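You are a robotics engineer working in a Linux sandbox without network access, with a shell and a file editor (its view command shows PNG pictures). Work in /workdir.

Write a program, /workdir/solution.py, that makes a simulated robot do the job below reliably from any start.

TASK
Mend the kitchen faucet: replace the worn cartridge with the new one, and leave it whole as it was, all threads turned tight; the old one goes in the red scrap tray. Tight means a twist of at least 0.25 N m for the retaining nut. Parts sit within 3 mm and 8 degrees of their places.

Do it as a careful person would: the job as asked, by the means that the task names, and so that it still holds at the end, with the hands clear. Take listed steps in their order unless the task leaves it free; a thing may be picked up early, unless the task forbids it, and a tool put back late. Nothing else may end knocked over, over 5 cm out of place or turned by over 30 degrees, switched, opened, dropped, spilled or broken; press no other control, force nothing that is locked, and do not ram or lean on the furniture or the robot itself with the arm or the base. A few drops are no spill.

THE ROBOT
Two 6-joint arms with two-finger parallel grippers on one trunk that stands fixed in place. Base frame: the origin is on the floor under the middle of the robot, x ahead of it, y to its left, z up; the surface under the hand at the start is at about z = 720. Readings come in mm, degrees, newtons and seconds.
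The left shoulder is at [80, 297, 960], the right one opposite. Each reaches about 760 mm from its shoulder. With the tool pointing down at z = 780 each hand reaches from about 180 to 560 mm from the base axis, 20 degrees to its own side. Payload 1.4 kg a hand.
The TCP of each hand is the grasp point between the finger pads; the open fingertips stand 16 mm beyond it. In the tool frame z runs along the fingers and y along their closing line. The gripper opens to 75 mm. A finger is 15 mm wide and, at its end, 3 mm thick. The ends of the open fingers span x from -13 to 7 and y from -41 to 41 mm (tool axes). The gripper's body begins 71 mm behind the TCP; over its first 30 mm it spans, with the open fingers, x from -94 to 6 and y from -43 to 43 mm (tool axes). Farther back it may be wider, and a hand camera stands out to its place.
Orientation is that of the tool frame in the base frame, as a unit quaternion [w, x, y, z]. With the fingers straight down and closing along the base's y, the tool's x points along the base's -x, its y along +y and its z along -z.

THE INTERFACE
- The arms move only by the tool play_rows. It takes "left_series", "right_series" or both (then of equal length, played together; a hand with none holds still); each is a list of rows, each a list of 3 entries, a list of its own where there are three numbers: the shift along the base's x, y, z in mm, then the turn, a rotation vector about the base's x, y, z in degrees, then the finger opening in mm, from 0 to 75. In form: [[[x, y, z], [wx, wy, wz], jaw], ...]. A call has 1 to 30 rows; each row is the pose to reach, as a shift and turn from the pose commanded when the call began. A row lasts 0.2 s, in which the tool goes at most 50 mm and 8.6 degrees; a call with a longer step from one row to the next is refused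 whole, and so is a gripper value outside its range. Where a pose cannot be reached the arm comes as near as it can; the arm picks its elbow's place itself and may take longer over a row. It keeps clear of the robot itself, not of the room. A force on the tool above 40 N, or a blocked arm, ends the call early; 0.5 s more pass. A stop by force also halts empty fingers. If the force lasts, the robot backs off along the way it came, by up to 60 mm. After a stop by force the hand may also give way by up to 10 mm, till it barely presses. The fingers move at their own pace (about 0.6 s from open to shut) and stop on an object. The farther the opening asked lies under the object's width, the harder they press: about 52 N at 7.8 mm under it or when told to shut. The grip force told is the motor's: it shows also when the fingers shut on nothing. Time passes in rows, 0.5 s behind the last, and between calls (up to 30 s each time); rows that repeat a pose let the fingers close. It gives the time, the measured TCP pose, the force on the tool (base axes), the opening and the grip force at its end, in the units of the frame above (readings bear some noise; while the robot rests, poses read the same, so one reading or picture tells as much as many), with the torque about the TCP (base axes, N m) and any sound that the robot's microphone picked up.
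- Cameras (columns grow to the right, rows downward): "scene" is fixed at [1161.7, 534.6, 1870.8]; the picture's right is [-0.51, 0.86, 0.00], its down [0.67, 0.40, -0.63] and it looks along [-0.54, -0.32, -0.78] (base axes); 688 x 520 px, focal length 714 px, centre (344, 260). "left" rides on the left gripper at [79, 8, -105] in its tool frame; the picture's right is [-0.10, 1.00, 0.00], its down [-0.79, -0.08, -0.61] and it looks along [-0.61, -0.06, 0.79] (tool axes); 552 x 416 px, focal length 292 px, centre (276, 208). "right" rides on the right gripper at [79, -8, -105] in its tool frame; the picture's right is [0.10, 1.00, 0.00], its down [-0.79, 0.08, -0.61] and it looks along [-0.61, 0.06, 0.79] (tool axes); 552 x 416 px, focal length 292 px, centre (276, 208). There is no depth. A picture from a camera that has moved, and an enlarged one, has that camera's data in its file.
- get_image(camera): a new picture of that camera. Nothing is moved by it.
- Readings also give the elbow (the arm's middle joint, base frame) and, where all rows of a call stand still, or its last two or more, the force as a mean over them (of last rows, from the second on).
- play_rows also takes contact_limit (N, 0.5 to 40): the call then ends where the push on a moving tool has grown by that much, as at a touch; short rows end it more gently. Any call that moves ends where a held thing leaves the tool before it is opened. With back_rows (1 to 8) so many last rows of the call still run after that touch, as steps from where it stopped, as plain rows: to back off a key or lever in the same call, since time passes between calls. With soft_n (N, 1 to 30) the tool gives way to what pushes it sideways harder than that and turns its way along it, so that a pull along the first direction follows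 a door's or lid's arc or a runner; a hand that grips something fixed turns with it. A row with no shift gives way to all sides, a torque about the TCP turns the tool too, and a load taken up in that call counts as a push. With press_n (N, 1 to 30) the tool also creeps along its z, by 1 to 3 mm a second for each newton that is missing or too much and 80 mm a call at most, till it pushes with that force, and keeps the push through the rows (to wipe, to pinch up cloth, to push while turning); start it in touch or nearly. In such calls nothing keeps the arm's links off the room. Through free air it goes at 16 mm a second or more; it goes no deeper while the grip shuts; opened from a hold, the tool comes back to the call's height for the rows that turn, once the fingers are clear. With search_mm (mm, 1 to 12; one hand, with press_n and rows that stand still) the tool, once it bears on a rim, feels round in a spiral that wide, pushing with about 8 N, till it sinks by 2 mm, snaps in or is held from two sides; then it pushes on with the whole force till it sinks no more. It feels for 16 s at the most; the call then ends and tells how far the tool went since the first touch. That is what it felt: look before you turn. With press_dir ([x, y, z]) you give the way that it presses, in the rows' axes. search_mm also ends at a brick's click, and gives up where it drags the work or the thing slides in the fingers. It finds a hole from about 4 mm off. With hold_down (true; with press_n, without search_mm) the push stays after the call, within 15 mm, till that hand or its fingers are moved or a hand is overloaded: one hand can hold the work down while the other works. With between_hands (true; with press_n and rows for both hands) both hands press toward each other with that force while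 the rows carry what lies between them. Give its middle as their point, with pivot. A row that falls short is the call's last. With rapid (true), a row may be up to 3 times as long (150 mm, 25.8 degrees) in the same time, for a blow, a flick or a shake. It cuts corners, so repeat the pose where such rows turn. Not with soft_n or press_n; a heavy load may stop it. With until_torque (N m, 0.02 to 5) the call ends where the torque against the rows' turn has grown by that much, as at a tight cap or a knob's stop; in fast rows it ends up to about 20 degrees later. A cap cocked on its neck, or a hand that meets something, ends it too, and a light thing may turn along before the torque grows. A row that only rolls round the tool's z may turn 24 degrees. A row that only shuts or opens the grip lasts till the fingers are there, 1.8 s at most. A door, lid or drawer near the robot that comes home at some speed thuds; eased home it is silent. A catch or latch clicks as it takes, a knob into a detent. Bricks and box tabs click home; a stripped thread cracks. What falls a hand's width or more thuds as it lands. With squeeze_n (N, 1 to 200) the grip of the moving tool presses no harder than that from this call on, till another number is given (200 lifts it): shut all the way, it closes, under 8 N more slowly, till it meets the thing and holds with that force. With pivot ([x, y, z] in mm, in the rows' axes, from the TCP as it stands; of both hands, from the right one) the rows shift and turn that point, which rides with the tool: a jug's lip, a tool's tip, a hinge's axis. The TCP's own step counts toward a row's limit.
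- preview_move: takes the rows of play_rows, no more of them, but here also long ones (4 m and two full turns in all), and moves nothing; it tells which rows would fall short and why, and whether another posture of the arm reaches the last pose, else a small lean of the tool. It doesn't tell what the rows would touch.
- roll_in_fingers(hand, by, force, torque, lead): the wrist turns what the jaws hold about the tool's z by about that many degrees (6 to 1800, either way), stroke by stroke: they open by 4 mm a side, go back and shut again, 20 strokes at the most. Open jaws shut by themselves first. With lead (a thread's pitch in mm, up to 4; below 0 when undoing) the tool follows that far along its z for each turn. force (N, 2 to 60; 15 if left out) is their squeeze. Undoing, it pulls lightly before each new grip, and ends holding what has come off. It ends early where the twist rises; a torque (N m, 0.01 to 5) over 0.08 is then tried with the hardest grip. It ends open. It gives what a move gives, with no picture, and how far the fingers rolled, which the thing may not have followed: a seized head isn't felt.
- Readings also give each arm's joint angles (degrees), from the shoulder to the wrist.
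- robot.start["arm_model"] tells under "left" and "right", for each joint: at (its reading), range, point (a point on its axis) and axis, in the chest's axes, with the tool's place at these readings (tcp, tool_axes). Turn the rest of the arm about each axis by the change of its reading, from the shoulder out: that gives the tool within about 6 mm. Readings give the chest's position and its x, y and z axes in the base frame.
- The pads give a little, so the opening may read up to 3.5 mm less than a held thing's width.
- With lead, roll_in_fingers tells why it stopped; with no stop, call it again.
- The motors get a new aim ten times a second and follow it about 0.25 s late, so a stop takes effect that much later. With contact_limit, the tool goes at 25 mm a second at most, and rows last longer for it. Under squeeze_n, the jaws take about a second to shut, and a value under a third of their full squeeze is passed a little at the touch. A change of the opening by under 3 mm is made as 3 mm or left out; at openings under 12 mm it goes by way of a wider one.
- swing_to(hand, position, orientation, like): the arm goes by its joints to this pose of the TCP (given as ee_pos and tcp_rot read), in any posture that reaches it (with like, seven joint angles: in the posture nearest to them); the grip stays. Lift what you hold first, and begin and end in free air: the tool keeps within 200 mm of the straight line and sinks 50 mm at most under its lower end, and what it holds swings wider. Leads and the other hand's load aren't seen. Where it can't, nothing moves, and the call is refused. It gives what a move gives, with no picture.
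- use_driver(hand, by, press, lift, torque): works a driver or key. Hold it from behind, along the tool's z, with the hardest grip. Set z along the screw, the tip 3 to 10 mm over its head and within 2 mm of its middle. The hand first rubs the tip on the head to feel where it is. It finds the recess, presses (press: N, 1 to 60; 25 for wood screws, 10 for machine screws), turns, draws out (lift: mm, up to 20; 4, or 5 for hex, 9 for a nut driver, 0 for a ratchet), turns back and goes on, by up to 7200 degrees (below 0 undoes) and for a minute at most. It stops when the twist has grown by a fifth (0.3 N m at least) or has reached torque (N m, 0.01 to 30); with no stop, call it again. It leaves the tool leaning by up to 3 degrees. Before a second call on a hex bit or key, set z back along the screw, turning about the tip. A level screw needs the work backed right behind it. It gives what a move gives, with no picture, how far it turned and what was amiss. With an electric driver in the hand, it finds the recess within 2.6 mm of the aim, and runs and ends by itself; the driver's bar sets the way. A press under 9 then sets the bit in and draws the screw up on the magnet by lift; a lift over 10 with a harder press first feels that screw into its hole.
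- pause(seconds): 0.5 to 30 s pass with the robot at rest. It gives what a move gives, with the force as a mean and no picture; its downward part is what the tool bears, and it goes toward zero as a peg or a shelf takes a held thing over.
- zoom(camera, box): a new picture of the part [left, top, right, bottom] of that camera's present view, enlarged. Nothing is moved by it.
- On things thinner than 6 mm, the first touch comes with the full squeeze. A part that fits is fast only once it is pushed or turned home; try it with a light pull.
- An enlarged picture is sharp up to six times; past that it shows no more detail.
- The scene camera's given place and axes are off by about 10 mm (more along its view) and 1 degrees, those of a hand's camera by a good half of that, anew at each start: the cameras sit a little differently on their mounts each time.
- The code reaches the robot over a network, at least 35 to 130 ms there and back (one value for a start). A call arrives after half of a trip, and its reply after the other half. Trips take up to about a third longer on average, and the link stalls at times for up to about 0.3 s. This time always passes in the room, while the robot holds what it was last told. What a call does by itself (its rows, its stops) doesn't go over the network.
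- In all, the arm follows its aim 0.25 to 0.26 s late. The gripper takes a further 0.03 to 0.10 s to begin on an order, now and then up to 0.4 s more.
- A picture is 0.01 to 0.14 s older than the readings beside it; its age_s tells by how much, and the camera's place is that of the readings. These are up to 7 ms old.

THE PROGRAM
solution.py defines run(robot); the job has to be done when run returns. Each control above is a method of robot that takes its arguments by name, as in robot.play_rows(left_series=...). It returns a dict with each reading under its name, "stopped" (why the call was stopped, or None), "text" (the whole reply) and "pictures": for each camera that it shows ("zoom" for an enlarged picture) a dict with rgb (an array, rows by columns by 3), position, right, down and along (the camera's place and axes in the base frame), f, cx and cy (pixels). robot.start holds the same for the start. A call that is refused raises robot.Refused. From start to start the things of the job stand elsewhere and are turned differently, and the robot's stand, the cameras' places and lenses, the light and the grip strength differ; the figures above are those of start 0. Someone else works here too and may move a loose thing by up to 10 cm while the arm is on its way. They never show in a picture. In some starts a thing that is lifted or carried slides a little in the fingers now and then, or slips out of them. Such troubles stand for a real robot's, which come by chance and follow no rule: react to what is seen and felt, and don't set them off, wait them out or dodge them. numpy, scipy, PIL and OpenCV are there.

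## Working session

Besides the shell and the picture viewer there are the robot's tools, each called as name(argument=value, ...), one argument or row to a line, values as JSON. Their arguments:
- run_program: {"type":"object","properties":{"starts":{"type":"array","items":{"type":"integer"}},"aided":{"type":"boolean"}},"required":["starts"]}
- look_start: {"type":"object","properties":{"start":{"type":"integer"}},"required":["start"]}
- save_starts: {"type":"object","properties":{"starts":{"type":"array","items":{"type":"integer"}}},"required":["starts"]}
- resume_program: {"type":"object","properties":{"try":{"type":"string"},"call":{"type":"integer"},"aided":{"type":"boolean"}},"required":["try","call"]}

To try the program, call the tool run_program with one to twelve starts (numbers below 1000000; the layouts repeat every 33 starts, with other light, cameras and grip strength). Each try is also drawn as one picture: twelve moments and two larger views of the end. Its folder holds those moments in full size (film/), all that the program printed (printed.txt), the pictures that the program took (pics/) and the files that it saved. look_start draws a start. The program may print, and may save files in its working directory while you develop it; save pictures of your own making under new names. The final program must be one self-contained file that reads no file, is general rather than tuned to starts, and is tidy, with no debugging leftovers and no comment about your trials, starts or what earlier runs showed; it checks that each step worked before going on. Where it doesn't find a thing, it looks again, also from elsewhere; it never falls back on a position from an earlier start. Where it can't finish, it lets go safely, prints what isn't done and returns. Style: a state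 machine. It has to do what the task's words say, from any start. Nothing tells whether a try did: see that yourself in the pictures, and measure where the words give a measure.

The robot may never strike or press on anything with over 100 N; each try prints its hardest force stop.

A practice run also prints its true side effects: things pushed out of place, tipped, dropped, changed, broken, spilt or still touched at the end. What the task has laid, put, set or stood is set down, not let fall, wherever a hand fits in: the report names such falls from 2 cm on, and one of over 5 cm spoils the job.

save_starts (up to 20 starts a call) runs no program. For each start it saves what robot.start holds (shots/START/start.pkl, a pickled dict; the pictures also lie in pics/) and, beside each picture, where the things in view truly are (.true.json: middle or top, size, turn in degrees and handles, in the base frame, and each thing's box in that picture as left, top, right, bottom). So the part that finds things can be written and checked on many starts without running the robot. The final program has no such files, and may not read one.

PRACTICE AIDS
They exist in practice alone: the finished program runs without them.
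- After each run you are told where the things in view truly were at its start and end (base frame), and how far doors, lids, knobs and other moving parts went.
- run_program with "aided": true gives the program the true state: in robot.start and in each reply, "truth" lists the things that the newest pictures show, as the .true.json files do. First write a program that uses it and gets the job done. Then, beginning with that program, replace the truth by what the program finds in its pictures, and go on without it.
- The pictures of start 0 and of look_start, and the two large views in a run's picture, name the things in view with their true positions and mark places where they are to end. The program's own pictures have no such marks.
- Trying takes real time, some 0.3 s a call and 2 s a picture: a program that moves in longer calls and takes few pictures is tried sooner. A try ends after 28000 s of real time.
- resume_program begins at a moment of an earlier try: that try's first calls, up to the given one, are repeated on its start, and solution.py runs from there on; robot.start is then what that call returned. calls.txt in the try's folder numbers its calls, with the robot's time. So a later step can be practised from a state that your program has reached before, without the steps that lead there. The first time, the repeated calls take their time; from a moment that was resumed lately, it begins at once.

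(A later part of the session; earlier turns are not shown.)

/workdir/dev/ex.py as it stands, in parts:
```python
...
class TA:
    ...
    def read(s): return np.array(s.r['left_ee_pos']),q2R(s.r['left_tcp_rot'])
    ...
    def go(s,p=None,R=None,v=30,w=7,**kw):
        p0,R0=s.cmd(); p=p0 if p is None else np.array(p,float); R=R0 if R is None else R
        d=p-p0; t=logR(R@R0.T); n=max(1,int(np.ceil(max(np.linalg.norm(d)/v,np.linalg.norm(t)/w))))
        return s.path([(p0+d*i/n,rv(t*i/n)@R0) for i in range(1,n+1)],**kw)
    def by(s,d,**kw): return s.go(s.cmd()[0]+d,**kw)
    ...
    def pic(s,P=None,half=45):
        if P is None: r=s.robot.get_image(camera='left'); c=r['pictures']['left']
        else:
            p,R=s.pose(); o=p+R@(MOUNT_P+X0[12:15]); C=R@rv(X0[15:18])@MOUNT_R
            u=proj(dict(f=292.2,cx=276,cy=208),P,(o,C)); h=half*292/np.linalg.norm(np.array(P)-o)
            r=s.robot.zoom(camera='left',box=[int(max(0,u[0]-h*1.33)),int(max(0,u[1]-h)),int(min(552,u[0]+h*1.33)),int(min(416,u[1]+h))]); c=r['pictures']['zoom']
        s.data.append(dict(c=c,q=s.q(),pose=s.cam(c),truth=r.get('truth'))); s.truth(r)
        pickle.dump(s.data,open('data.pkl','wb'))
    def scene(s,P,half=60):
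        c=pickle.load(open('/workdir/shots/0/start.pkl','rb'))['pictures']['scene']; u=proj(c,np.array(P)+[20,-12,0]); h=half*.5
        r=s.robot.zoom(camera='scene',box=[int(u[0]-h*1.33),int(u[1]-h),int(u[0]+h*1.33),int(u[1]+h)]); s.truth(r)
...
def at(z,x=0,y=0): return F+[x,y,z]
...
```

```bash
cd /workdir; cat dev/kin.py; echo -----; cat dev/vis0.py; echo -----; cat dev/ba.py; echo; cat dev/last.sh; cat dev/mont.py
```

```text
import numpy as np, pickle
from scipy.spatial.transform import Rotation as Rot
exec(open('/workdir/dev/base0.py').read())
def rod(a,t):
    K=np.array([[0,-a[2],a[1]],[a[2],0,-a[0]],[-a[1],a[0],0]])
    return np.eye(3)+np.sin(t)*K+(1-np.cos(t))*K@K
J=[0,1,3,4,5,6]
class Kin:
    def __init__(s,start,side='left'):
        m=start['arm_model'][side]
        s.at=np.array(m['at'])[J]; s.pt=np.array(m['point'])[J]+[0,0,960]; s.ax=np.array(m['axis'])[J]
        s.ax/=np.linalg.norm(s.ax,axis=1)[:,None]
        s.tcp=np.array(m['tcp'])+[0,0,960]; s.R=np.array(m['tool_axes']).T
        u,_,v=np.linalg.svd(s.R); s.R=u@v
        s.range=np.array(m['range'])[J]
    def fk(s,q,full=False):
        R=np.eye(3); t=np.zeros(3); pts=[]; axs=[]; Ts=[]
        for i in range(6):
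            pts.append(R@s.pt[i]+t); axs.append(R@s.ax[i])
            Ri=rod(s.ax[i],np.radians(q[i]-s.at[i]))
            t=t+R@(s.pt[i]-Ri@s.pt[i]); R=R@Ri; Ts.append((R,t))
        if full: return R@s.tcp+t,R@s.R,np.array(pts),np.array(axs),Ts
        return R@s.tcp+t,R@s.R
-----
import cv2, json
def cam_of(c):
    return np.array(c['position'],float), np.array([c['right'],c['down'],c['along']],float).T
def orth(R):
    u,_,v=np.linalg.svd(R); return u@v
def proj(c,P,pose=None):
    o,C=pose or cam_of(c)
    d=(np.asarray(P,float)-o)@C
    return d[...,:2]/d[...,2:]*c['f']+[c['cx'],c['cy']]
def back(c,u,z,pose=None):
    o,C=pose or cam_of(c)
    u=np.asarray(u,float)
    d=np.concatenate([(u-[c['cx'],c['cy']])/c['f'],np.ones(u.shape[:-1]+(1,))],-1)@C.T
    return o+d*((z-o[2])/d[...,2:])
def loadpic(f):
    c=json.load(open(f[:-4]+'.json')); c['rgb']=cv2.imread(f)[:,:,::-1].copy()
    for k in ('position','right','down','along'): c[k]=np.array(c[k])
    return c
def rectify(c,x,y,z,half,res,pose=None):
    g=np.arange(-half,half,res)+res/2
    X,Y=np.meshgrid(x-g,y-g,indexing='ij')
    u=proj(c,np.stack([X,Y,np.full_like(X,z)],-1),pose)-0.5
    return cv2.remap(c['rgb'],u[...,0].astype('f4'),u[...,1].astype('f4'),cv2.INTER_LINEAR)
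-----
exec(open('/workdir/dev/kin.py').read()); exec(open('/workdir/dev/vis0.py').read())
import glob,sys; sys.path.insert(0,'/workdir/dev'); from mont import mont
from scipy.optimize import least_squares
from scipy import ndimage as ndi
HOLES=np.array([[i*58,j*48,0] for i in (-1,1) for j in (-1,1)],float)
def holes(c,F,pose=None,half=115,res=.4):
    im=rectify(c,F[0],F[1],F[2],half,res,pose).astype(np.float32)
    g=np.log(im[...,0]+im[...,1]+8)
    valid=ndi.binary_erosion(im.sum(2)>0,iterations=2)
    n=int(7/res); yy,xx=np.mgrid[-n:n+1,-n:n+1]*res; rr=np.hypot(yy,xx)
    inner=cv2.dilate(g,(rr<2.0).astype(np.uint8))
    ring=cv2.erode(g,((rr>5.2)&(rr<6.5)).astype(np.uint8))
    s=cv2.GaussianBlur(ring-inner,(0,0),1.5)
    pk=np.argwhere((s==ndi.maximum_filter(s,15))&(s>0.25)&valid)
    out=[]
    for i,j in pk:
        if min(i,j)<n+3 or max(i,j)>=g.shape[0]-n-3: continue
        L=im[...,0]+im[...,1]
        for it in range(2):
            P=L[i-n:i+n+1,j-n:j+n+1]
            hi=np.median(P[(rr>5.2)&(rr<6.5)]); lo=np.median(P[rr<2])
            w=np.clip(((hi-P)/(hi-lo)-.3)/.4,0,1)*(rr<5.5)
            di,dj=(w*yy).sum()/w.sum()/res,(w*xx).sum()/w.sum()/res
            ci,cj=i+di,j+dj; i,j=int(round(ci)),int(round(cj))
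        rad=np.sqrt(w.sum()/np.pi)*res
        out.append((F[0]+half-(ci+.5)*res,F[1]+half-(cj+.5)*res,F[2],rad,s[i,j]))
    return np.array(out)
def hole_obs(c,F,pose=None):
    h=holes(c,F,pose); o=[]
    for v in h:
        d=np.linalg.norm(HOLES+F-v[:3],axis=1); k=d.argmin()
        if d[k]<32 and 2.8<v[3]<4.6: o.append((k,proj(c,v[:3],pose),v[3]))
    return o
def sample(img,u):
    u=(u-0.5).astype(np.float32)
    return cv2.remap(img,u[...,0],u[...,1],cv2.INTER_LINEAR,borderMode=cv2.BORDER_REPLICATE)
def woodness(rgb):
    r,g,b=np.moveaxis(rgb.astype(float),-1,0)+1
    return (r>95)&(g/r>.7)&(g/r<.97)&(b/g<.8)
def hole_obs(c,F,pose=None):
    h=holes(c,F,pose); good=[]
    a=np.arange(16)*np.pi/8
    for v in h:
        ring=sample(c['rgb'],proj(c,(v[:3]+6.5*np.c_[np.cos(a),np.sin(a),0*a])[None],pose))[0]
        if woodness(ring).mean()>.9 and 2.8<v[3]<4.8: good.append(v)
    best=[];bs=0
    for v in good:
        for k in range(4):
            t=v[:3]-HOLES[k]-F
            if np.linalg.norm(t)>50: continue
            m=[]
            for w in good:
                d=np.linalg.norm(HOLES+F+t-w[:3],axis=1)
                if d.min()<16: m.append((int(d.argmin()),proj(c,w[:3],pose),w[3]))
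            sc=len(m)+1-np.linalg.norm(t)/60
            if sc>bs: best,bs=m,sc
    return best
def yellow_top(c,P):
    r,g,b=np.moveaxis(c['rgb'].astype(float),-1,0)+1
    m=(r>170)&(g/r>.75)&(b/g<.55)
    n,lab,st,ce=cv2.connectedComponentsWithStats(m.astype(np.uint8))
    u0=proj(c,P); sc=c['f']/np.linalg.norm(P-c['position'])
    for i in range(1,n):
        x,y,w,h,A=st[i]
        if 60<A/sc**2<300 and A/(w*h)>.45 and max(w,h)/sc<26 and np.linalg.norm(ce[i]+.5-u0)/sc<30 and x>0 and y>0 and x+w<552 and y+h<416: return ce[i]+.5
def lever_top(c,P,pose=None,r=15):
    res=.4; im=rectify(c,P[0],P[1],P[2],50,res,pose).astype(np.float32).mean(2)
    im=cv2.GaussianBlur(im,(0,0),1); gy,gx=np.gradient(im)
    a=np.arange(48)*np.pi/24; best=None
    for rr in np.arange(12.5,17,.5):
        acc=0
        for t in a:
            g=np.clip(-(gx*np.cos(t)+gy*np.sin(t)),-3,6)
            acc=acc+ndi.shift(g,(-rr/res*np.sin(t),-rr/res*np.cos(t)),order=0)
        k=int(rr/res*1.5)|1
        sd=np.sqrt(np.maximum(cv2.blur(im*im,(k-10,k-10))-cv2.blur(im,(k-10,k-10))**2,0))
        acc=acc*(sd<8)
        i,j=np.unravel_index(acc.argmax(),acc.shape)
        if best is None or acc[i,j]>best[0]: best=(acc[i,j],i,j,rr)
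    _,i,j,rr=best; Q=np.array([P[0]+50-(i+.5)*res,P[1]+50-(j+.5)*res,P[2]])
    for it in range(3):
        d=np.c_[np.cos(a),np.sin(a),0*a]; s=np.arange(-2,2.01,.1)
        v=sample(c['rgb'].astype('f4'),proj(c,Q+d[:,None]*(rr+s)[None,:,None],pose)).mean(2)
        g=-ndi.gaussian_filter1d(v,3,1,order=1); e=rr+s[g.argmax(1)]
        ok=g.max(1)>.3*np.median(g.max(1))
        f=least_squares(lambda x:(d[:,:2]@x[:2]+x[2]-e)[ok],[0,0,rr],loss='cauchy',f_scale=.2)
        Q[:2]+=f.x[:2]; rr=f.x[2]
    return proj(c,Q,pose),rr,np.median(abs(f.fun))
MASS=[(1,[80,300,1090],1.5),(2,[200,300,1270],1.0),(3,[335,300,1260],.45),(4,[335,300,1195],.4),(5,[330,300,1130],.7)]
Q0=[0,0,90,90,90,0]
def grav(K,q):
    _,_,pts,axs,Ts=K.fk(q,True); T0=K.fk(Q0,True)[4]; tau=np.zeros(6)
    for l,p,m in MASS:
        p=Ts[l][0]@(T0[l][0].T@(np.array(p)-T0[l][1]))+Ts[l][1]
        for j in range(l+1): tau[j]+=axs[j]@np.cross(p-pts[j],[0,0,-9.81*m])/1000
    return tau
def true_cam(K,v,x,extra=0):
    q=v['q']
    if 'p0' not in v: v['p0']=K.fk(q); v['tau']=grav(K,q); v['cam']=(cam_of(v['c'])[0],orth(cam_of(v['c'])[1]))
    p0,R0=v['p0']; p1,R1=K.fk(q+x[:6]+x[6:12]*v['tau']+extra)
    o,C=v['cam']
    return p1+R1@(R0.T@(o-p0)+x[12:15]),R1@rv(x[15:18])@R0.T@C
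MOUNT_P=np.array([79.5,7.75,-104.55]); MOUNT_R=rv([-28.45,-31.33,91.76])
def tips(c):
    v=cv2.GaussianBlur(c['rgb'].astype('f4').max(2),(0,0),.6)
    k=4; V=cv2.resize(v,None,fx=k,fy=k,interpolation=cv2.INTER_CUBIC)
    out=[]
    for s in (-1,1):
        seed=proj(c,[-5,s*42,-15],(MOUNT_P,MOUNT_R))*k
        i,j=int(seed[1]),int(seed[0]); i=min(i,V.shape[0]-5)
        dark=np.percentile(V[i-40:i+40,max(j-60,0):j+60],20)
        m=ndi.binary_opening(V<dark+22,iterations=2)
        lab,n=ndi.label(m); w=lab[i-30:i+30,max(j-40,0):j+40]; L=np.bincount(w[w>0]).argmax()
        yy,xx=np.nonzero(lab==L); u=np.c_[xx+.5,yy+.5]/k
        P=back(c,u,0,(MOUNT_P[[0,2,1]]*0+[0,0,-1],np.eye(3)))
        d=np.c_[P[:,:2],np.ones(len(P))]@MOUNT_R.T
        el=np.arctan2(d[:,0],d[:,2]); az=d[:,1]/np.hypot(d[:,0],d[:,2])
        ok=(az*s>-.0+(-.05 if s>0 else .05))&(abs(az)<.45)
        e=el[ok].max(); t=ok&(el>e-.006)
        out.append((e,az[t].mean()))
    return np.array(out)

cd /workdir; R=$(ls -d runs/* | tail -1); echo $R; cat $R/log.txt; python3 dev/mont.py ${1:-4} ${2:-490} $(ls $R/pics/*.png | grep -v /000_ | tail -n ${3:-20})
import sys,cv2,numpy as np,glob,os
def mont(files,out,cols=3,w=552):
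    ims=[]
    for f in files:
        im=cv2.imread(f) if isinstance(f,str) else f
        h=int(round(w*416/552))
        im=cv2.resize(im,(w,h),interpolation=cv2.INTER_AREA)
        if isinstance(f,str): cv2.putText(im,os.path.basename(f)[:-4],(5,18),0,.6,(0,255,0),2)
        ims.append(im)
    while len(ims)%cols: ims.append(np.zeros_like(ims[0]))
    cv2.imwrite(out,np.vstack([np.hstack(ims[i:i+cols]) for i in range(0,len(ims),cols)]))
if __name__=='__main__':
    mont(sys.argv[3:],'/workdir/tmp/m.png',int(sys.argv[1]),int(sys.argv[2]))
```

View /workdir/start0/pics/000_scene.png

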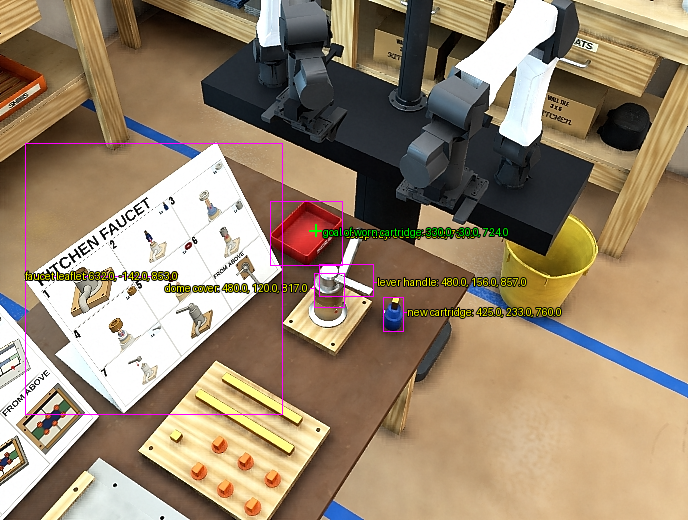

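```bash
cd /workdir; tail -n 30 runs/009_start0/log.txt | cut -c1-260; tail -n 5 runs/009_start0/calls.txt | cut -c1-200; cat shots/0/pics/*scene*.true.json 2>/dev/null | head -c 3000; ls shots/0 shots/0/*
```

```text
turn 160.1 p [478.91 121.54 825.77] rot [ -6.79 -10.51 -64.77] err [-0.89  1.9  -2.4 ] [0.16 0.11 0.01] F [-1.6, 0.8, -4.1] M [-0.11, -0.14, -0.05] gap 48.5 51.4 []
turn 162.2 p [478.29 121.56 825.63] rot [ -2.14 -11.56 -19.78] err [-1.8   1.83 -2.04] [-0.01  0.35  0.08] F [2.1, -0.8, 2.2] M [0.14, 0.11, -0.06] gap 48.5 51.2 []
turn 164.2 p [478.46 120.03 826.16] rot [  2.5  -11.57  25.01] err [-1.57 -0.14 -1.76] [-0.16  0.18 -0.02] F [1.9, -2.1, 0.4] M [0.24, 0.31, -0.07] gap 48.4 51.3 []
turn 166.2 p [480.01 118.95 826.48] rot [ 7.32 -9.95 69.97] err [ 0.48 -1.48 -1.12] [-0.29  0.24  0.24] F [0.2, -0.9, 0.2] M [-0.06, -0.25, -0.03] gap 48.4 51.6 []
pull 167.2 p [479.81 119.04 827.05] rot [  7.15 -10.06  69.99] err [-0.02 -1.28 -3.63] [-0.38  0.18  0.23] F [5.4, -2.1, -0.9] M [0.26, 0.81, -0.1] gap 48.4 51.1 []
       retaining nut [480.0, 120.0, 818.0] [50.0, 50.0, 25.0] yaw -156.0 tilt 0 [805.0, 830.0]
relax 168.3 p [479.68 118.23 826.3 ] rot [  7.14 -10.06  69.89] err [-0.02 -1.78  0.49] [-0.39  0.17  0.23] F [3.9, -1.3, 2.2] M [0.19, 0.79, -0.06] gap 48.4 51.0 []
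open 170.6 p [479.64 117.07 826.31] rot [  6.98 -10.04  69.81] err [-0.01 -2.88  0.59] [-0.48  0.12  0.06] F [-0.6, -0.8, 1.1] M [0.0, 0.01, 0.0] gap 70.4 0.1 []
back 176.1 p [480.84 120.84 826.05] rot [ -11.27   -8.5  -108.49] err [0.81 1.29 0.44] [-0.12 -0.18  1.06] F [-2.9, 1.2, 0.0] M [0.03, 0.01, 0.01] gap 70.4 0.1 []
grip 177.7 p [480.49 121.01 825.64] rot [ -11.32   -8.43 -108.68] err [ 0.62  1.09 -0.37] [-0.11 -0.2   0.9 ] F [0.7, -0.2, 1.8] M [0.01, 0.22, -0.04] gap 48.6 51.5 []
turn 179.8 p [478.12 121.29 826.11] rot [ -6.64 -10.43 -64.26] err [-1.99  1.   -2.91] [0.23 0.1  0.43] F [2.2, 0.7, 1.2] M [-0.07, 0.12, -0.06] gap 48.6 51.4 []
turn 181.8 p [477.78 121.69 826.69] rot [ -2.15 -11.56 -19.68] err [-2.5   1.73 -2.34] [-0.02  0.37  0.22] F [-2.4, 0.0, -5.0] M [-0.09, -0.09, -0.01] gap 48.6 51.5 []
turn 183.8 p [477.55 119.44 826.57] rot [  2.59 -11.41  25.1 ] err [-2.37 -1.04 -2.37] [-0.22  0.41  0.1 ] F [0.0, -0.3, -2.2] M [0.02, 0.14, -0.05] gap 48.5 50.9 []
turn 185.9 p [480.17 118.04 827.89] rot [  7.04 -10.13  70.  ] err [-0.12 -1.88 -1.52] [-0.38  0.18  0.23] F [2.7, -1.0, 0.3] M [-0.05, 0.13, 0.0] gap 48.5 51.7 []
pull 186.9 p [479.18 118.44 827.15] rot [ 7.31 -9.96 69.97] err [-0.62 -1.98 -4.33] [-0.35  0.34  0.24] F [-1.0, 0.5, -7.9] M [-0.1, 0.06, -0.08] gap 48.5 50.9 []
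       retaining nut [480.0, 120.0, 819.0] [50.0, 50.0, 25.0] yaw 23.0 tilt 0 [806.0, 831.0]
relax 188.0 p [479.96 118.12 827.14] rot [  7.13 -10.07  69.99] err [-0.22 -2.08 -0.21] [-0.39  0.17  0.23] F [0.2, -1.0, 0.4] M [-0.06, 0.22, -0.05] gap 48.5 51.8 []
open 189.4 p [479.98 119.08 827.1 ] rot [  7.38 -10.29  70.06] err [-0.01 -1.19 -0.31] [-0.03  0.26  0.32] F [-0.3, 0.1, -0.7] M [-0.04, 0.05, -0.01] gap 69.5 0.0 []
back 194.9 p [481.83 121.28 826.89] rot [ -11.19   -8.62 -108.5 ] err [ 1.91  1.49 -0.17] [-0.24 -0.4   1.08] F [-2.2, 1.1, -0.6] M [0.01, 0.0, 0.01] gap 69.5 0.2 []
grip 196.5 p [480.58 121.53 826.22] rot [ -11.57   -8.22 -108.75] err [ 0.72  1.29 -0.48] [-0.16  0.04  0.78] F [-0.5, 0.1, 0.9] M [-0.07, -0.17, -0.04] gap 48.6 51.7 []
turn 198.6 p [478.73 121.17 827.42] rot [ -6.92 -10.4  -64.57] err [-1.39  1.6  -2.41] [0.02 0.36 0.23] F [-0.1, 1.5, -4.3] M [-0.11, -0.16, -0.04] gap 48.5 51.2 []
turn 200.6 p [477.32 120.09 827.29] rot [ -2.14 -11.36 -19.78] err [-2.8   0.33 -2.95] [0.01 0.48 0.21] F [-3.0, 2.1, -3.1] M [-0.34, -0.13, -0.06] gap 48.5 51.6 []
turn 202.6 p [478.41 119.75 828.21] rot [  2.21 -11.33  24.89] err [-1.87 -0.54 -2.47] [-0.43  0.36 -0.04] F [-0.8, 0.2, -1.9] M [-0.14, 0.11, -0.07] gap 48.5 51.3 []
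turn 204.6 p [479.7  119.93 830.16] rot [  7.17 -10.04  69.99] err [-0.12 -0.28 -0.03] [-0.38  0.18  0.23] F [0.2, 0.9, 0.0] M [-0.04, 0.03, 0.01] gap 48.4 51.2 []
pull 205.7 p [480.18 119.74 831.85] rot [  7.16 -10.05  70.09] err [ 0.18 -0.48 -1.54] [-0.38  0.17  0.29] F [-2.0, 1.5, -1.5] M [-0.02, -0.01, 0.0] gap 48.4 51.5 []
       retaining nut [480.0, 121.0, 824.0] [50.0, 50.0, 25.0] yaw -156.0 tilt 0 [811.0, 836.0]
       worn cartridge [480.0, 122.0, 820.0] [35.0, 38.0, 80.0] yaw -180.0 tilt 0 [780.0, 860.0]
pull 206.8 p [479.11 120.18 832.29] rot [ 7.43 -9.88 70.06] err [-0.62  0.02 -4.56] [-0.26  0.41  0.25] F [-0.4, 0.3, -1.6] M [0.0, 0.0, -0.01] gap 48.4 51.4 []
       retaining nut [480.0, 122.0, 824.0] [50.0, 50.0, 25.0] yaw -156.0 tilt 1 [811.0, 837.0]
       worn cartridge [480.0, 122.0, 820.0] [35.0, 38.0, 80.0] yaw -180.0 tilt 1 [780.0, 860.0]
143 204.6 s play_rows
144 205.7 s play_rows
145 205.8 s zoom
146 206.8 s play_rows
147 206.9 s zoom
{"time_s": 0.0, "things": [{"name": "new cartridge", "centre": [425.0, 233.0, 760.0], "size": [35.0, 38.0, 80.0], "yaw": 15.0, "tilt": 0, "foot_top_z": [720.0, 800.0], "box": [383, 297, 403, 331]}, {"name": "dome cover", "centre": [480.0, 120.0, 817.0], "size": [56.0, 56.0, 45.0], "yaw": 180.0, "tilt": 0, "foot_top_z": [794.0, 839.0], "box": [314, 273, 344, 307]}, {"name": "lever handle", "centre": [480.0, 156.0, 857.0], "size": [36.0, 108.0, 33.0], "yaw": 180.0, "tilt": 3, "foot_top_z": [837.0, 876.0], "box": [319, 264, 373, 296]}, {"name": "red scrap tray", "top": [330.0, -30.0, 724.0], "size": [116.0, 86.0], "yaw": 177.0}, {"name": "scrap tray", "centre": [330.0, -30.0, 737.0], "size": [130.0, 100.0, 35.0], "yaw": 177.0, "tilt": 0, "foot_top_z": [720.0, 755.0], "box": [270, 201, 342, 265]}, {"name": "faucet leaflet",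 "centre": [632.0, -142.0, 853.0], "size": [420.0, 193.0, 265.0], "yaw": 173.0, "tilt": 0, "foot_top_z": [720.0, 985.0], "box": [25, 143, 282, 414]}]}shots/0/start.pkl

shots/0:
pics
start.pkl

shots/0/pics:
000_left.json
000_left.png
000_left.true.json
000_right.json
000_right.png
000_right.true.json
000_scene.json
000_scene.png
000_scene.true.json
```

```bash
cd /workdir; cat > solution.py <<'E'
exec(open('/workdir/dev/ex.py').read())
def run(robot):
    a=TA(robot)
    a.go(at(845),v=4,tag='lift'); a.pic(at(830),50)
    a.go(at(900),v=10,tag='lift'); a.pic(at(890),50)
    a.go([340,195,900],ori(0,14),tag='over')
    a.go([340,195,760],tag='down')
    a.go([340,195,725],v=3,contact_limit=4,tag='set')
    a.go(jaw=70,hold=2,tag='open')
    a.by([0,0,60],tag='up'); a.pic([340,195,735],50)
    a.go([340,195,910],tag='up')
    for yaw,p in ((0,16),(70,16),(-70,16)):
        a.go(at(900),ori(yaw,p),tag='look'); a.pic(at(830),45)
    a.scene(at(820))
E
```

```text
(no output)
```

resume_program(
  try="009_start0",
  call=147,
  aided=true,
)

```text
start 0: the program ran to its end; ended at 233 s after 18 calls; force stops 0; side effects: none; picture: runs/010_start0/film.png
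truly, at the start (base frame, mm): new cartridge middle [425.0, 233.0, 760.0], turned 15.0 degrees; dome cover middle [480.0, 120.0, 817.0], turned 180.0 degrees; lever handle middle [480.0, 156.0, 857.0], turned 180.0 degrees; red scrap tray top [330.0, -30.0, 724.0], turned 177.0 degrees; scrap tray middle [330.0, -30.0, 737.0], turned 177.0 degrees; faucet leaflet middle [632.0, -142.0, 853.0], turned 173.0 degrees
truly, at the end (base frame, mm): new cartridge middle [425.0, 233.0, 760.0], turned 15.0 degrees; nylon ring middle [480.0, 121.0, 818.0], turned -180.0 degrees; retaining nut middle [340.0, 198.0, 732.0], turned 134.0 degrees; limit ring middle [499.0, 261.0, 724.0], turned -166.0 degrees; dome cover middle [326.0, 273.0, 742.0], turned -166.0 degrees; lever handle middle [554.0, 257.0, 730.0], turned -137.0 degrees; worn cartridge middle [480.0, 122.0, 820.0], turned -180.0 degrees; red scrap tray top [330.0, -30.0, 724.0], turned 177.0 degrees; scrap tray middle [330.0, -30.0, 737.0], turned 177.0 degrees; short edge trim middle [707.0, 125.0, 740.0], turned -90.0 degrees; faucet leaflet middle [632.0, -142.0, 853.0], turned 173.0 degrees; long edge trim middle [759.0, 125.0, 740.0], turned -90.0 degrees; tee spacer middle [815.0, 115.0, 745.0], turned 180.0 degrees; tee spacer middle [815.0, 170.0, 745.0], turned 180.0 degrees; tee spacer middle [815.0, 225.0, 745.0], turned 180.0 degrees; corner block middle [843.0, 45.0, 740.0], turned -90.0 degrees
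```

```bash
cd /workdir; sh dev/last.sh 4 490 8 | cut -c1-240
```

```text
runs/010_start0
lift 208.5 p [481.07 119.71 846.7 ] rot [  7.39 -10.04  70.36] err [ 1.2  -0.59  1.61] [ 0.06 -0.11  0.31] F [-0.6, 0.5, -1.4] M [0.0, 0.01, 0.0] gap 48.4 51.3 []
       new cartridge [425.0, 233.0, 760.0] [35.0, 38.0, 80.0] yaw 15.0 tilt 0 [720.0, 800.0]
       nylon ring [480.0, 121.0, 818.0] [39.0, 39.0, 9.0] yaw -180.0 tilt 0 [814.0, 823.0]
       retaining nut [482.0, 122.0, 838.0] [50.0, 50.0, 25.0] yaw -156.0 tilt 1 [825.0, 851.0]
       limit ring [499.0, 261.0, 724.0] [38.0, 38.0, 9.0] yaw -166.0 tilt 0 [720.0, 729.0]
       dome cover [326.0, 260.0, 742.0] [56.0, 56.0, 45.0] yaw -165.0 tilt 0 [720.0, 765.0]
       lever handle [554.0, 257.0, 730.0] [36.0, 108.0, 33.0] yaw -137.0 tilt 19 [697.0, 763.0]
       worn cartridge [480.0, 122.0, 820.0] [35.0, 38.0, 80.0] yaw -180.0 tilt 0 [780.0, 860.0]
lift 210.6 p [481.08 119.71 902.06] rot [  7.41 -10.03  70.36] err [ 1.42 -0.48  2.5 ] [-0.02 -0.15  0.3 ] F [1.6, -1.0, -1.6] M [-0.05, 0.02, -0.03] gap 48.4 51.2 []
       retaining nut [482.0, 122.0, 894.0] [50.0, 50.0, 25.0] yaw -156.0 tilt 1 [881.0, 907.0]
over 213.8 p [339.03 197.85 901.51] rot [  0.36 -14.04   0.69] err [-0.71  2.79  1.5 ] [ 0.29 -0.01  0.65] F [0.7, -0.9, -0.7] M [0.0, 0.04, 0.02] gap 48.4 51.6 []
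down 215.6 p [337.54 196.54 764.77] rot [ -0.04 -14.42   0.69] err [-2.18  1.44  4.85] [-0.14 -0.44  0.62] F [0.1, -0.5, -0.4] M [0.04, 0.01, -0.04] gap 48.4 52.1 []
set 218.1 p [340.49 195.84 742.95] rot [ -0.18 -14.6    0.59] err [ 0.97  0.8  17.79] [-0.21 -0.65  0.62] F [-0.9, 0.1, 0.0] M [0.0, -0.01, -0.01] gap 48.4 51.4 ["stopped in row 9 (left hand): the force on the tool changed by as much as was
open 219.5 p [339.53 196.43 742.44] rot [ -0.22 -14.47   0.67] err [-0.42  0.11 -0.11] [-0.13  0.01  0.1 ] F [0.9, 0.6, -0.1] M [-0.02, -0.03, 0.0] gap 70.4 0.1 []
up 220.7 p [341.91 196.51 801.77] rot [ -0.15 -14.12   0.64] err [ 1.92  0.71 -0.92] [-0.01  0.45  0.1 ] F [0.8, 0.1, -0.9] M [0.0, -0.02, 0.0] gap 70.4 0.1 []
       retaining nut [340.0, 198.0, 732.0] [50.0, 50.0, 25.0] yaw 134.0 tilt 0 [720.0, 745.0]
       dome cover [326.0, 273.0, 742.0] [56.0, 56.0, 45.0] yaw -166.0 tilt 0 [720.0, 765.0]
up 222.4 p [339.58 191.99 909.92] rot [  0.07 -14.09   0.28] err [-0.24 -3.1  -0.04] [ 0.17  0.45 -0.24] F [1.1, -0.4, -0.2] M [-0.01, 0.04, 0.0] gap 70.4 0.0 []
look 224.4 p [481.92 121.08 899.8 ] rot [ -0.42 -15.81  -0.26] err [ 1.78  0.9  -0.3 ] [-0.26  0.18 -0.25] F [-1.8, 0.8, -0.3] M [0.0, 0.01, 0.0] gap 70.4 0.2 []
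look 227.6 p [481.82 119.23 901.83] rot [  9.43 -14.01  69.23] err [ 1.24 -0.79  1.29] [-0.18 -0.07 -0.35] F [-1.0, 1.3, -0.4] M [0.0, -0.01, 0.01] gap 70.4 0.1 []
look 232.6 p [481.25 119.92 901.48] rot [ -9.79 -14.16 -69.47] err [1.46 0.42 1.31] [-0.07 -0.24  0.17] F [-1.1, 1.6, 0.0] M [0.0, -0.02, 0.03] gap 70.4 0.0 []
```

View /workdir/tmp/m.png

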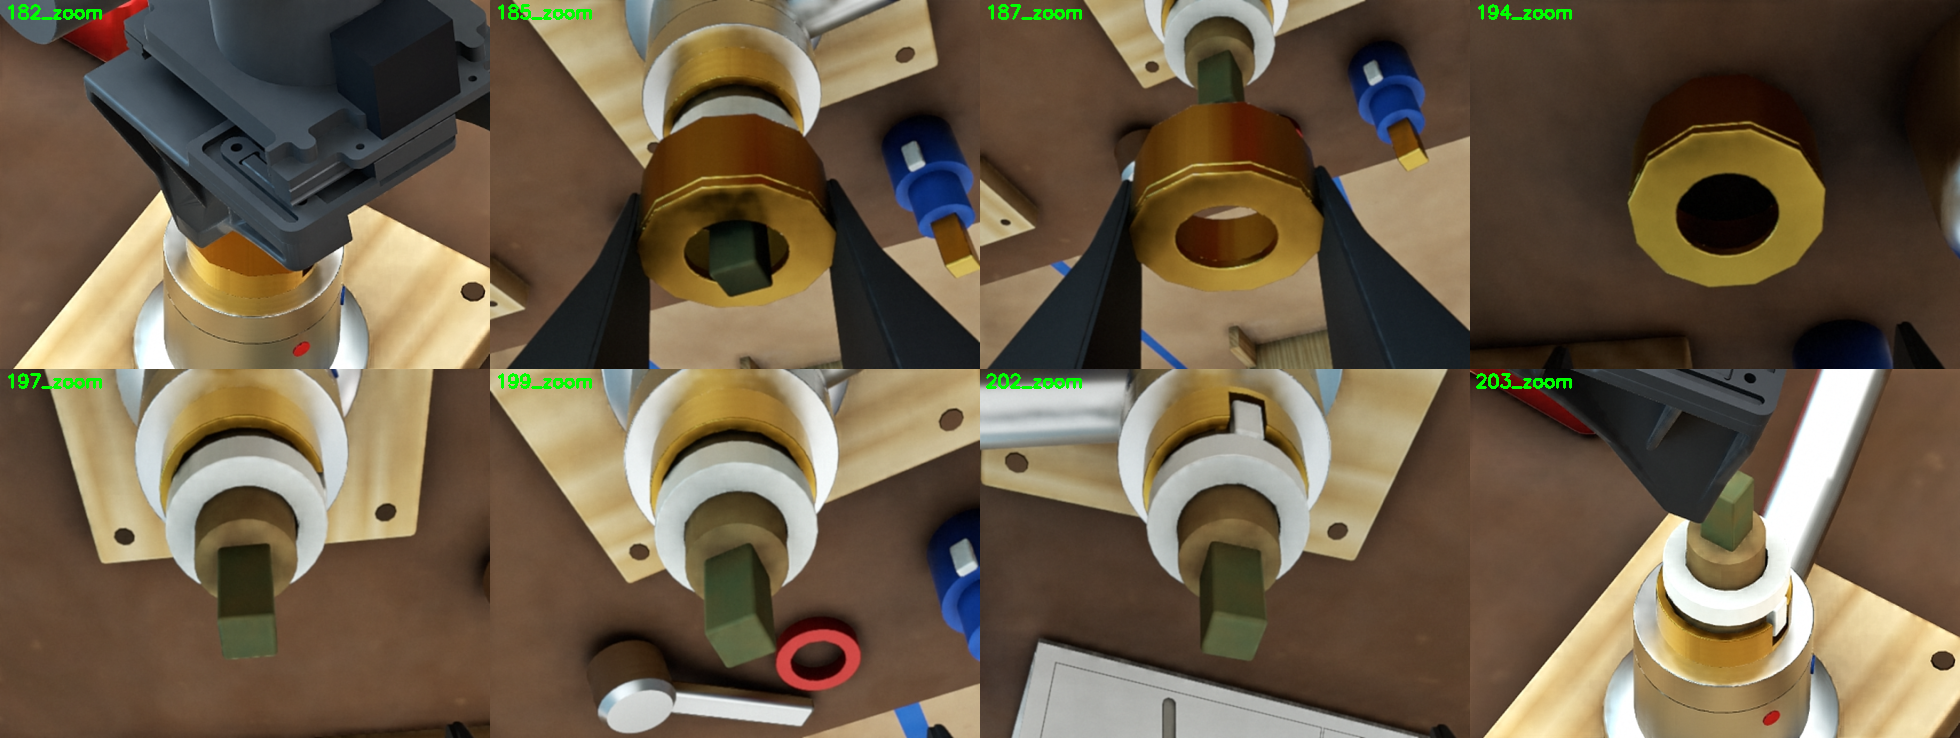

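```bash
cd /workdir; tail -n 2 runs/010_start0/calls.txt; cat > solution.py <<'E'
exec(open('/workdir/dev/ex.py').read())
def run(robot):
    a=TA(robot)
    a.go(at(900),ori(0,16),jaw=60,tag='over')
    a.go(at(831),v=15,tag='down'); a.pic(at(820),40)
    a.go(jaw=0,hold=3,tag='grip'); a.pic(at(820),40)
    a.go(at(850),v=4,tag='lift'); a.pic(at(830),50)
    a.go(at(905),v=10,tag='lift'); a.pic(at(890),40)
    a.go([580,195,905],ori(0,30),tag='over')
    a.go([580,195,760],tag='down')
    a.go([580,195,725],v=3,contact_limit=4,tag='set')
    a.go(jaw=55,hold=2,tag='open')
    a.by([0,0,60],tag='up'); a.pic([580,195,725],50)
    a.go([560,195,900],tag='up')
    for yaw,p in ((0,16),(70,16),(-90,16)):
        a.go(at(900),ori(yaw,p),tag='look'); a.pic(at(830),45)
    a.go(at(900),ori(0,16),jaw=45,tag='over')
    a.go(at(834),v=15,tag='down'); a.pic(at(830),40)
    a.go(jaw=0,hold=3,tag='grip'); a.pic(at(830),40)
    for z in (838,842,846,850,860,870):
        a.go(at(z),v=2,tag='pull')
    a.pic(at(830),50)
    a.go(at(910),v=10,tag='lift'); a.pic(at(860),70)
E
```

```text
164 232.7 s zoom
165 232.8 s zoom
```

resume_program(
  try="010_start0",
  call=165,
  aided=true,
)

```text
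start 0: the program ran to its end; ended at 282 s after 36 calls; force stops 0; side effects: fc worn is still touched; picture: runs/011_start0/film.png
truly, at the start (base frame, mm): new cartridge middle [425.0, 233.0, 760.0], turned 15.0 degrees; dome cover middle [480.0, 120.0, 817.0], turned 180.0 degrees; lever handle middle [480.0, 156.0, 857.0], turned 180.0 degrees; red scrap tray top [330.0, -30.0, 724.0], turned 177.0 degrees; scrap tray middle [330.0, -30.0, 737.0], turned 177.0 degrees; faucet leaflet middle [632.0, -142.0, 853.0], turned 173.0 degrees
truly, at the end (base frame, mm): new cartridge middle [425.0, 233.0, 760.0], turned 15.0 degrees; nylon ring middle [581.0, 193.0, 724.0], turned -180.0 degrees; retaining nut middle [340.0, 198.0, 732.0], turned 134.0 degrees; limit ring middle [499.0, 261.0, 724.0], turned -166.0 degrees; dome cover middle [326.0, 273.0, 742.0], turned -166.0 degrees; lever handle middle [549.0, 265.0, 730.0], turned -128.0 degrees; worn cartridge middle [479.0, 122.0, 890.0], turned -180.0 degrees; red scrap tray top [330.0, -30.0, 724.0], turned 177.0 degrees; scrap tray middle [330.0, -30.0, 737.0], turned 177.0 degrees; short edge trim middle [707.0, 125.0, 740.0], turned -90.0 degrees; faucet leaflet middle [632.0, -142.0, 853.0], turned 173.0 degrees; long edge trim middle [759.0, 125.0, 740.0], turned -90.0 degrees; tee spacer middle [815.0, 115.0, 745.0], turned 180.0 degrees; tee spacer middle [815.0, 170.0, 745.0], turned 180.0 degrees; tee spacer middle [815.0, 225.0, 745.0], turned 180.0 degrees; corner block middle [843.0, 45.0, 740.0], turned -90.0 degrees
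```

```bash
cd /workdir; sh dev/last.sh 4 490 12 | cut -c1-240; tail -n 2 runs/011_start0/calls.txt
```

```text
runs/011_start0
over 235.6 p [480.37 119.62 899.25] rot [ -0.42 -16.03  -0.74] err [ 0.47 -0.5  -0.92] [-0.3  -0.06 -0.83] F [0.3, 0.2, 0.1] M [0.01, 0.01, 0.0] gap 60.4 0.0 []
down 237.4 p [479.94 119.49 832.03] rot [ -0.43 -15.91  -0.34] err [ 0.16 -1.1   1.53] [-0.39 -0.01 -0.38] F [0.3, -0.2, 0.8] M [0.0, -0.02, -0.02] gap 60.4 0.0 []
       new cartridge [425.0, 233.0, 760.0] [35.0, 38.0, 80.0] yaw 15.0 tilt 0 [720.0, 800.0]
       nylon ring [480.0, 121.0, 818.0] [39.0, 39.0, 9.0] yaw -180.0 tilt 0 [814.0, 823.0]
       retaining nut [340.0, 198.0, 732.0] [50.0, 50.0, 25.0] yaw 134.0 tilt 0 [720.0, 745.0]
       limit ring [499.0, 261.0, 724.0] [38.0, 38.0, 9.0] yaw -166.0 tilt 0 [720.0, 729.0]
       dome cover [326.0, 273.0, 742.0] [56.0, 56.0, 45.0] yaw -166.0 tilt 0 [720.0, 765.0]
       lever handle [554.0, 257.0, 730.0] [36.0, 108.0, 33.0] yaw -137.0 tilt 19 [697.0, 763.0]
       worn cartridge [480.0, 122.0, 820.0] [35.0, 38.0, 80.0] yaw -180.0 tilt 0 [780.0, 860.0]
grip 239.2 p [480.64 119.19 831.5 ] rot [ -0.39 -15.82  -0.35] err [ 0.86 -1.11  0.42] [-0.39  0.11 -0.38] F [-0.6, 0.4, 0.3] M [-0.01, -0.01, 0.0] gap 37.8 51.7 []
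       nylon ring [480.0, 120.0, 819.0] [39.0, 39.0, 9.0] yaw -180.0 tilt 0 [814.0, 823.0]
lift 241.1 p [479.98 119.48 847.55] rot [ -0.34 -15.71  -0.36] err [ 0.08 -0.51 -2.58] [-0.27  0.25 -0.36] F [2.5, -0.5, -0.5] M [0.01, 0.01, -0.02] gap 37.8 51.8 []
       nylon ring [479.0, 120.0, 834.0] [39.0, 39.0, 9.0] yaw -180.0 tilt 0 [829.0, 838.0]
lift 243.2 p [479.67 120.55 901.02] rot [ -0.29 -15.66  -0.36] err [-0.29  0.89 -3.73] [-0.24  0.29 -0.36] F [0.2, -0.3, -1.0] M [0.03, 0.01, 0.0] gap 37.8 52.1 []
       nylon ring [479.0, 120.0, 888.0] [39.0, 39.0, 9.0] yaw -180.0 tilt 0 [884.0, 893.0]
over 245.1 p [579.65 196.75 904.11] rot [  0.   -29.76  -0.13] err [-0.14  1.71 -0.88] [ 0.13  0.13 -0.2 ] F [0.1, -0.4, 0.3] M [0.03, 0.03, 0.02] gap 37.8 52.2 []
down 246.9 p [576.6  193.51 761.4 ] rot [ -0.12 -29.59  -0.34] err [-3.21 -2.02  1.61] [ 0.01  0.38 -0.34] F [0.6, 0.7, 0.0] M [-0.01, -0.01, -0.01] gap 37.8 51.8 []
set 249.3 p [578.89 193.99 741.02] rot [ -0.41 -29.78  -0.21] err [-1.12 -1.06 16.18] [-0.26  0.16 -0.29] F [-1.8, 0.4, 0.7] M [0.0, 0.04, -0.01] gap 37.8 51.9 ["stopped in row 9 (left hand): the force on the tool changed by as much as was 
open 250.7 p [579.8  194.44 741.28] rot [ -0.52 -29.95  -0.12] err [0.4  0.41 0.1 ] [-0.25 -0.1   0.05] F [-0.7, -0.3, 0.5] M [0.02, 0.01, 0.01] gap 54.7 0.1 []
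up 251.9 p [578.09 193.87 797.55] rot [ -0.45 -29.54  -0.24] err [-0.54  0.16 -3.46] [-0.08  0.28 -0.03] F [0.5, -0.4, -0.1] M [-0.01, -0.03, -0.03] gap 54.8 0.1 []
       nylon ring [581.0, 193.0, 724.0] [39.0, 39.0, 9.0] yaw -180.0 tilt 0 [720.0, 729.0]
       lever handle [549.0, 265.0, 730.0] [36.0, 108.0, 33.0] yaw -128.0 tilt 19 [696.0, 764.0]
up 253.6 p [561.76 196.56 897.13] rot [ -0.43 -29.3   -0.35] err [ 1.89  1.36 -2.47] [-0.09  0.51 -0.28] F [0.0, 0.2, -0.9] M [-0.02, -0.02, -0.06] gap 54.8 0.0 []
look 255.2 p [480.35 120.67 901.45] rot [  0.12 -16.38  -0.34] err [0.07 0.8  1.48] [ 0.21 -0.3  -0.4 ] F [-1.6, 0.0, -1.0] M [0.0, -0.06, -0.02] gap 54.8 0.0 []
look 258.2 p [479.76 120.99 901.55] rot [  9.55 -13.92  69.12] err [-0.16  0.71  1.29] [-0.09 -0.   -0.34] F [-2.1, 0.9, -0.8] M [-0.03, 0.01, -0.01] gap 54.8 0.1 []
look 263.8 p [481.48 120.29 900.75] rot [-12.01 -12.97 -89.34] err [1.25 0.47 0.6 ] [ 0.13 -0.57  0.1 ] F [0.9, -0.3, -0.4] M [0.01, 0.03, 0.01] gap 54.8 0.1 []
over 267.3 p [481.63 120.04 900.14] rot [  0.18 -16.2   -0.25] err [ 1.67  0.4  -0.32] [ 0.19 -0.06 -0.18] F [1.0, -0.1, -0.9] M [0.01, 0.01, -0.03] gap 44.8 0.0 []
down 269.1 p [480.75 119.48 835.32] rot [  0.2  -16.08  -0.26] err [ 0.96 -1.1   1.61] [ 0.29 -0.13 -0.27] F [-0.3, 0.4, 0.0] M [-0.01, 0.03, -0.03] gap 44.8 0.2 []
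grip 270.8 p [480.89 119.1  834.93] rot [  0.07 -16.14  -0.27] err [ 0.86 -0.7   1.1 ] [ 0.17 -0.13 -0.29] F [0.9, 0.2, 2.2] M [0.06, 0.06, 0.02] gap 22.6 52.6 []
pull 272.1 p [481.13 119.86 835.81] rot [  0.16 -15.95  -0.18] err [ 1.06  0.19 -2.31] [ 0.27 -0.01 -0.16] F [-1.0, 0.1, -1.1] M [0.0, -0.01, 0.01] gap 22.6 51.9 []
pull 273.5 p [481.03 119.9  838.15] rot [  0.2  -15.86  -0.18] err [ 1.26 -0.1  -3.84] [ 0.28  0.1  -0.16] F [0.2, -0.4, -0.9] M [-0.05, -0.01, -0.01] gap 22.6 51.7 []
pull 274.9 p [481.39 120.61 842.97] rot [  0.1  -16.13  -0.07] err [ 1.36  0.69 -3.07] [ 0.14 -0.12 -0.06] F [1.2, 0.0, -0.9] M [-0.03, 0.0, 0.03] gap 22.6 52.2 []
pull 276.4 p [481.33 120.64 847.21] rot [  0.1  -16.12  -0.07] err [ 1.36  0.69 -3.19] [ 0.14 -0.11 -0.06] F [-0.2, 0.0, -0.3] M [-0.03, -0.02, -0.01] gap 22.6 51.6 []
pull 278.4 p [481.54 120.55 857.83] rot [  0.11 -16.11  -0.07] err [ 0.98  0.19 -2.55] [ 0.17 -0.1  -0.18] F [0.9, 0.4, -0.8] M [-0.02, 0.0, 0.0] gap 22.6 51.7 []
pull 280.4 p [480.48 120.14 866.99] rot [  0.22 -15.82  -0.19] err [ 0.71  0.57 -2.71] [ 0.27  0.13 -0.05] F [-0.2, 0.4, -0.7] M [0.03, -0.02, 0.03] gap 22.6 51.9 []
       worn cartridge [479.0, 122.0, 852.0] [35.0, 38.0, 80.0] yaw -180.0 tilt 0 [812.0, 892.0]
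lift 282.3 p [480.44 120.24 906.25] rot [  0.28 -15.71  -0.29] err [ 0.65  0.27 -3.93] [ 0.3   0.27 -0.17] F [-0.4, 0.1, -1.5] M [-0.03, -0.01, 0.02] gap 22.6 52.1 []
       worn cartridge [479.0, 122.0, 890.0] [35.0, 38.0, 80.0] yaw -180.0 tilt 0 [850.0, 930.0]
200 282.3 s play_rows
201 282.4 s zoom
```

View /workdir/tmp/m.png

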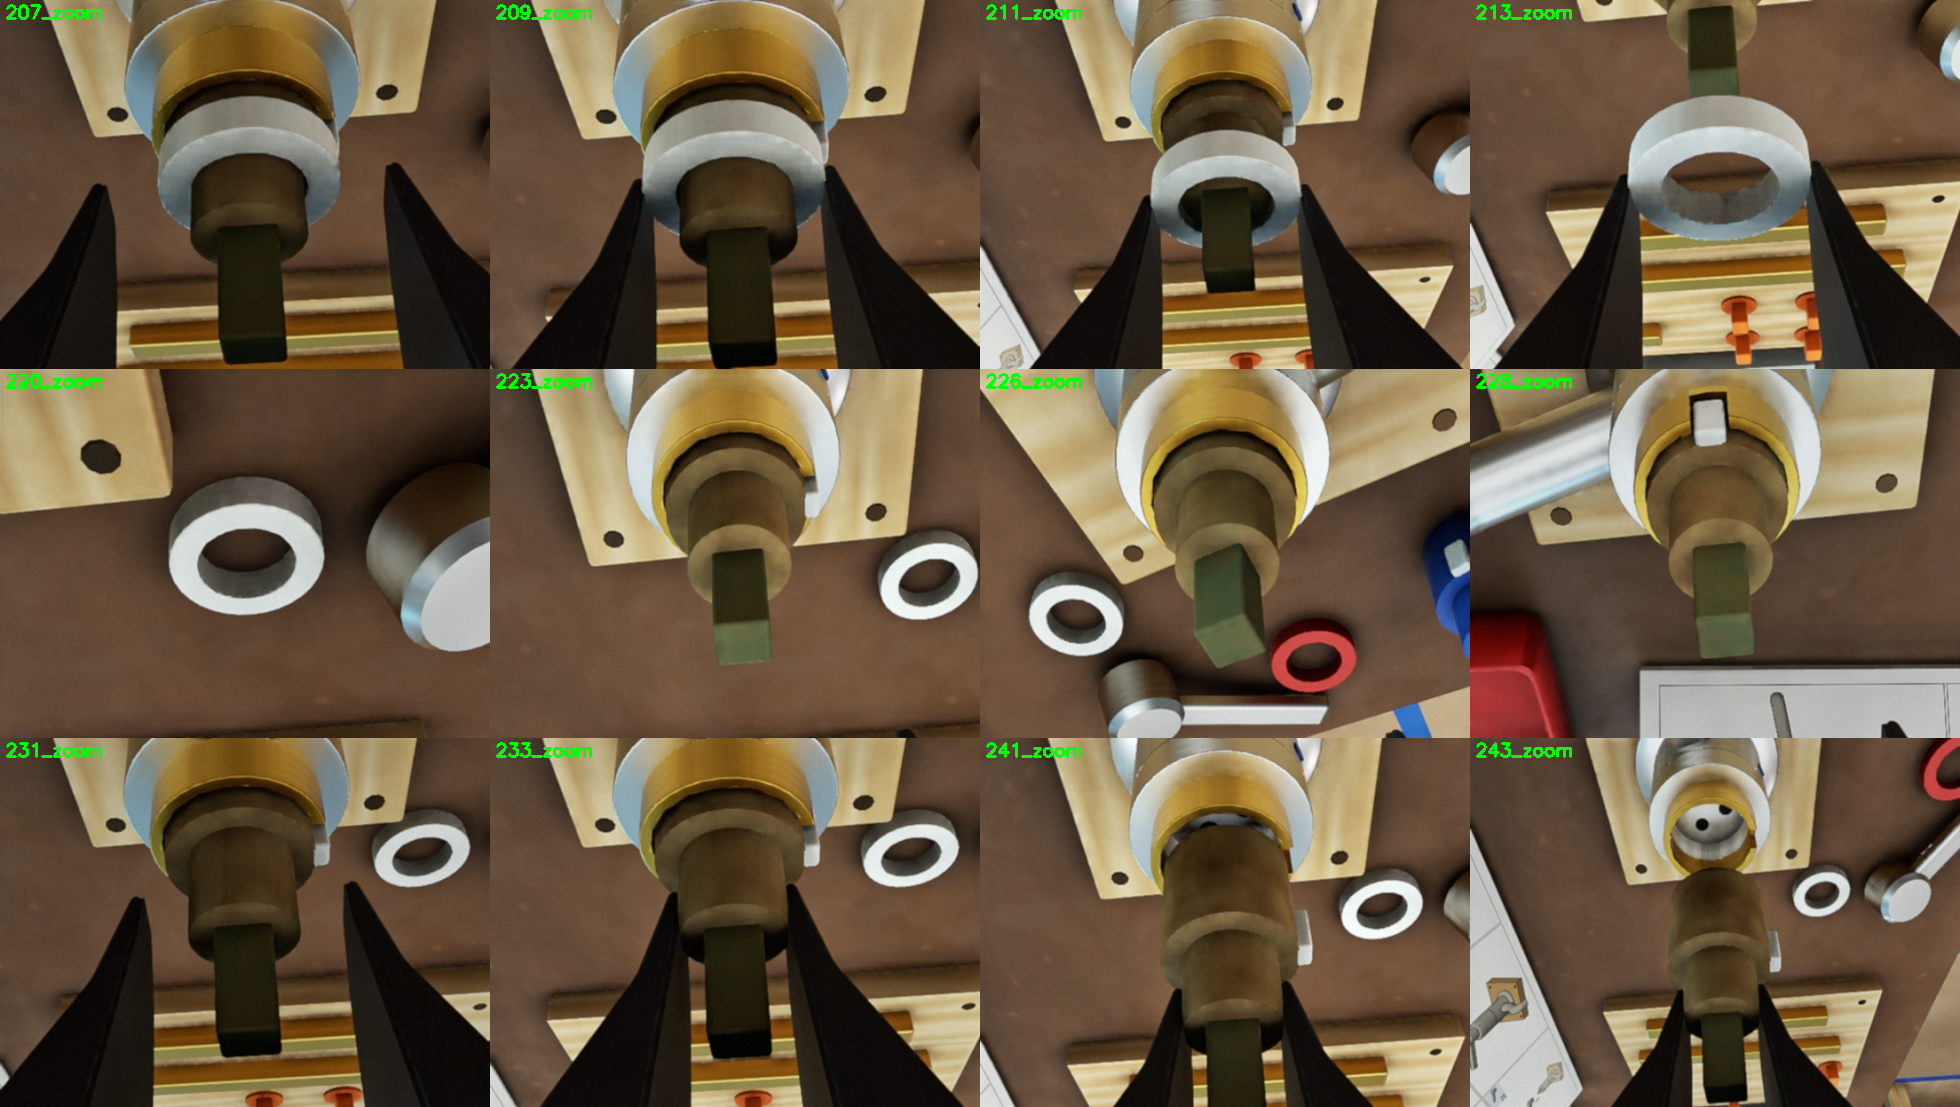

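```bash
cd /workdir; cat > solution.py <<'E'
exec(open('/workdir/dev/ex.py').read())
def run(robot):
    a=TA(robot)
    a.go(at(925),tag='up')
    a.go([330,-30,925],ori(-30,16),tag='over')
    a.go([330,-30,800],tag='down')
    a.go([330,-30,765],v=3,contact_limit=4,tag='set')
    a.go(jaw=45,hold=2,tag='open')
    a.by([0,0,70],tag='up'); a.pic([330,-30,760],70)
    a.go([330,-30,900],tag='up')
    for yaw,p in ((0,16),(60,16),(-90,16)):
        a.go(at(860),ori(yaw,p),tag='look'); a.pic(at(805),35)
    N=np.array([425-1.5*np.cos(np.radians(-75)),233+1.45,0])
    a.go(at(900),tag='up')
    a.go(N+[0,0,900],ori(-95,16),tag='over'); a.pic(N+[0,0,760],50)
    a.go(N+[0,0,830],tag='over'); a.pic(N+[0,0,760],50)
    a.go(N+[0,0,774],v=15,tag='down'); a.pic(N+[0,0,760],50)
    a.go(jaw=0,hold=3,tag='grip'); a.pic(N+[0,0,760],50)
    a.go(N+[0,0,900],tag='lift'); a.pic(N+[0,0,886],50)
    a.go(at(900),ori(-10,16),tag='over')
    a.go(at(900),ori(70,16),tag='over'); a.pic(at(850),60)
    a.go(at(872),tag='over'); a.pic(at(825),50)
E
```

```text
(no output)
```

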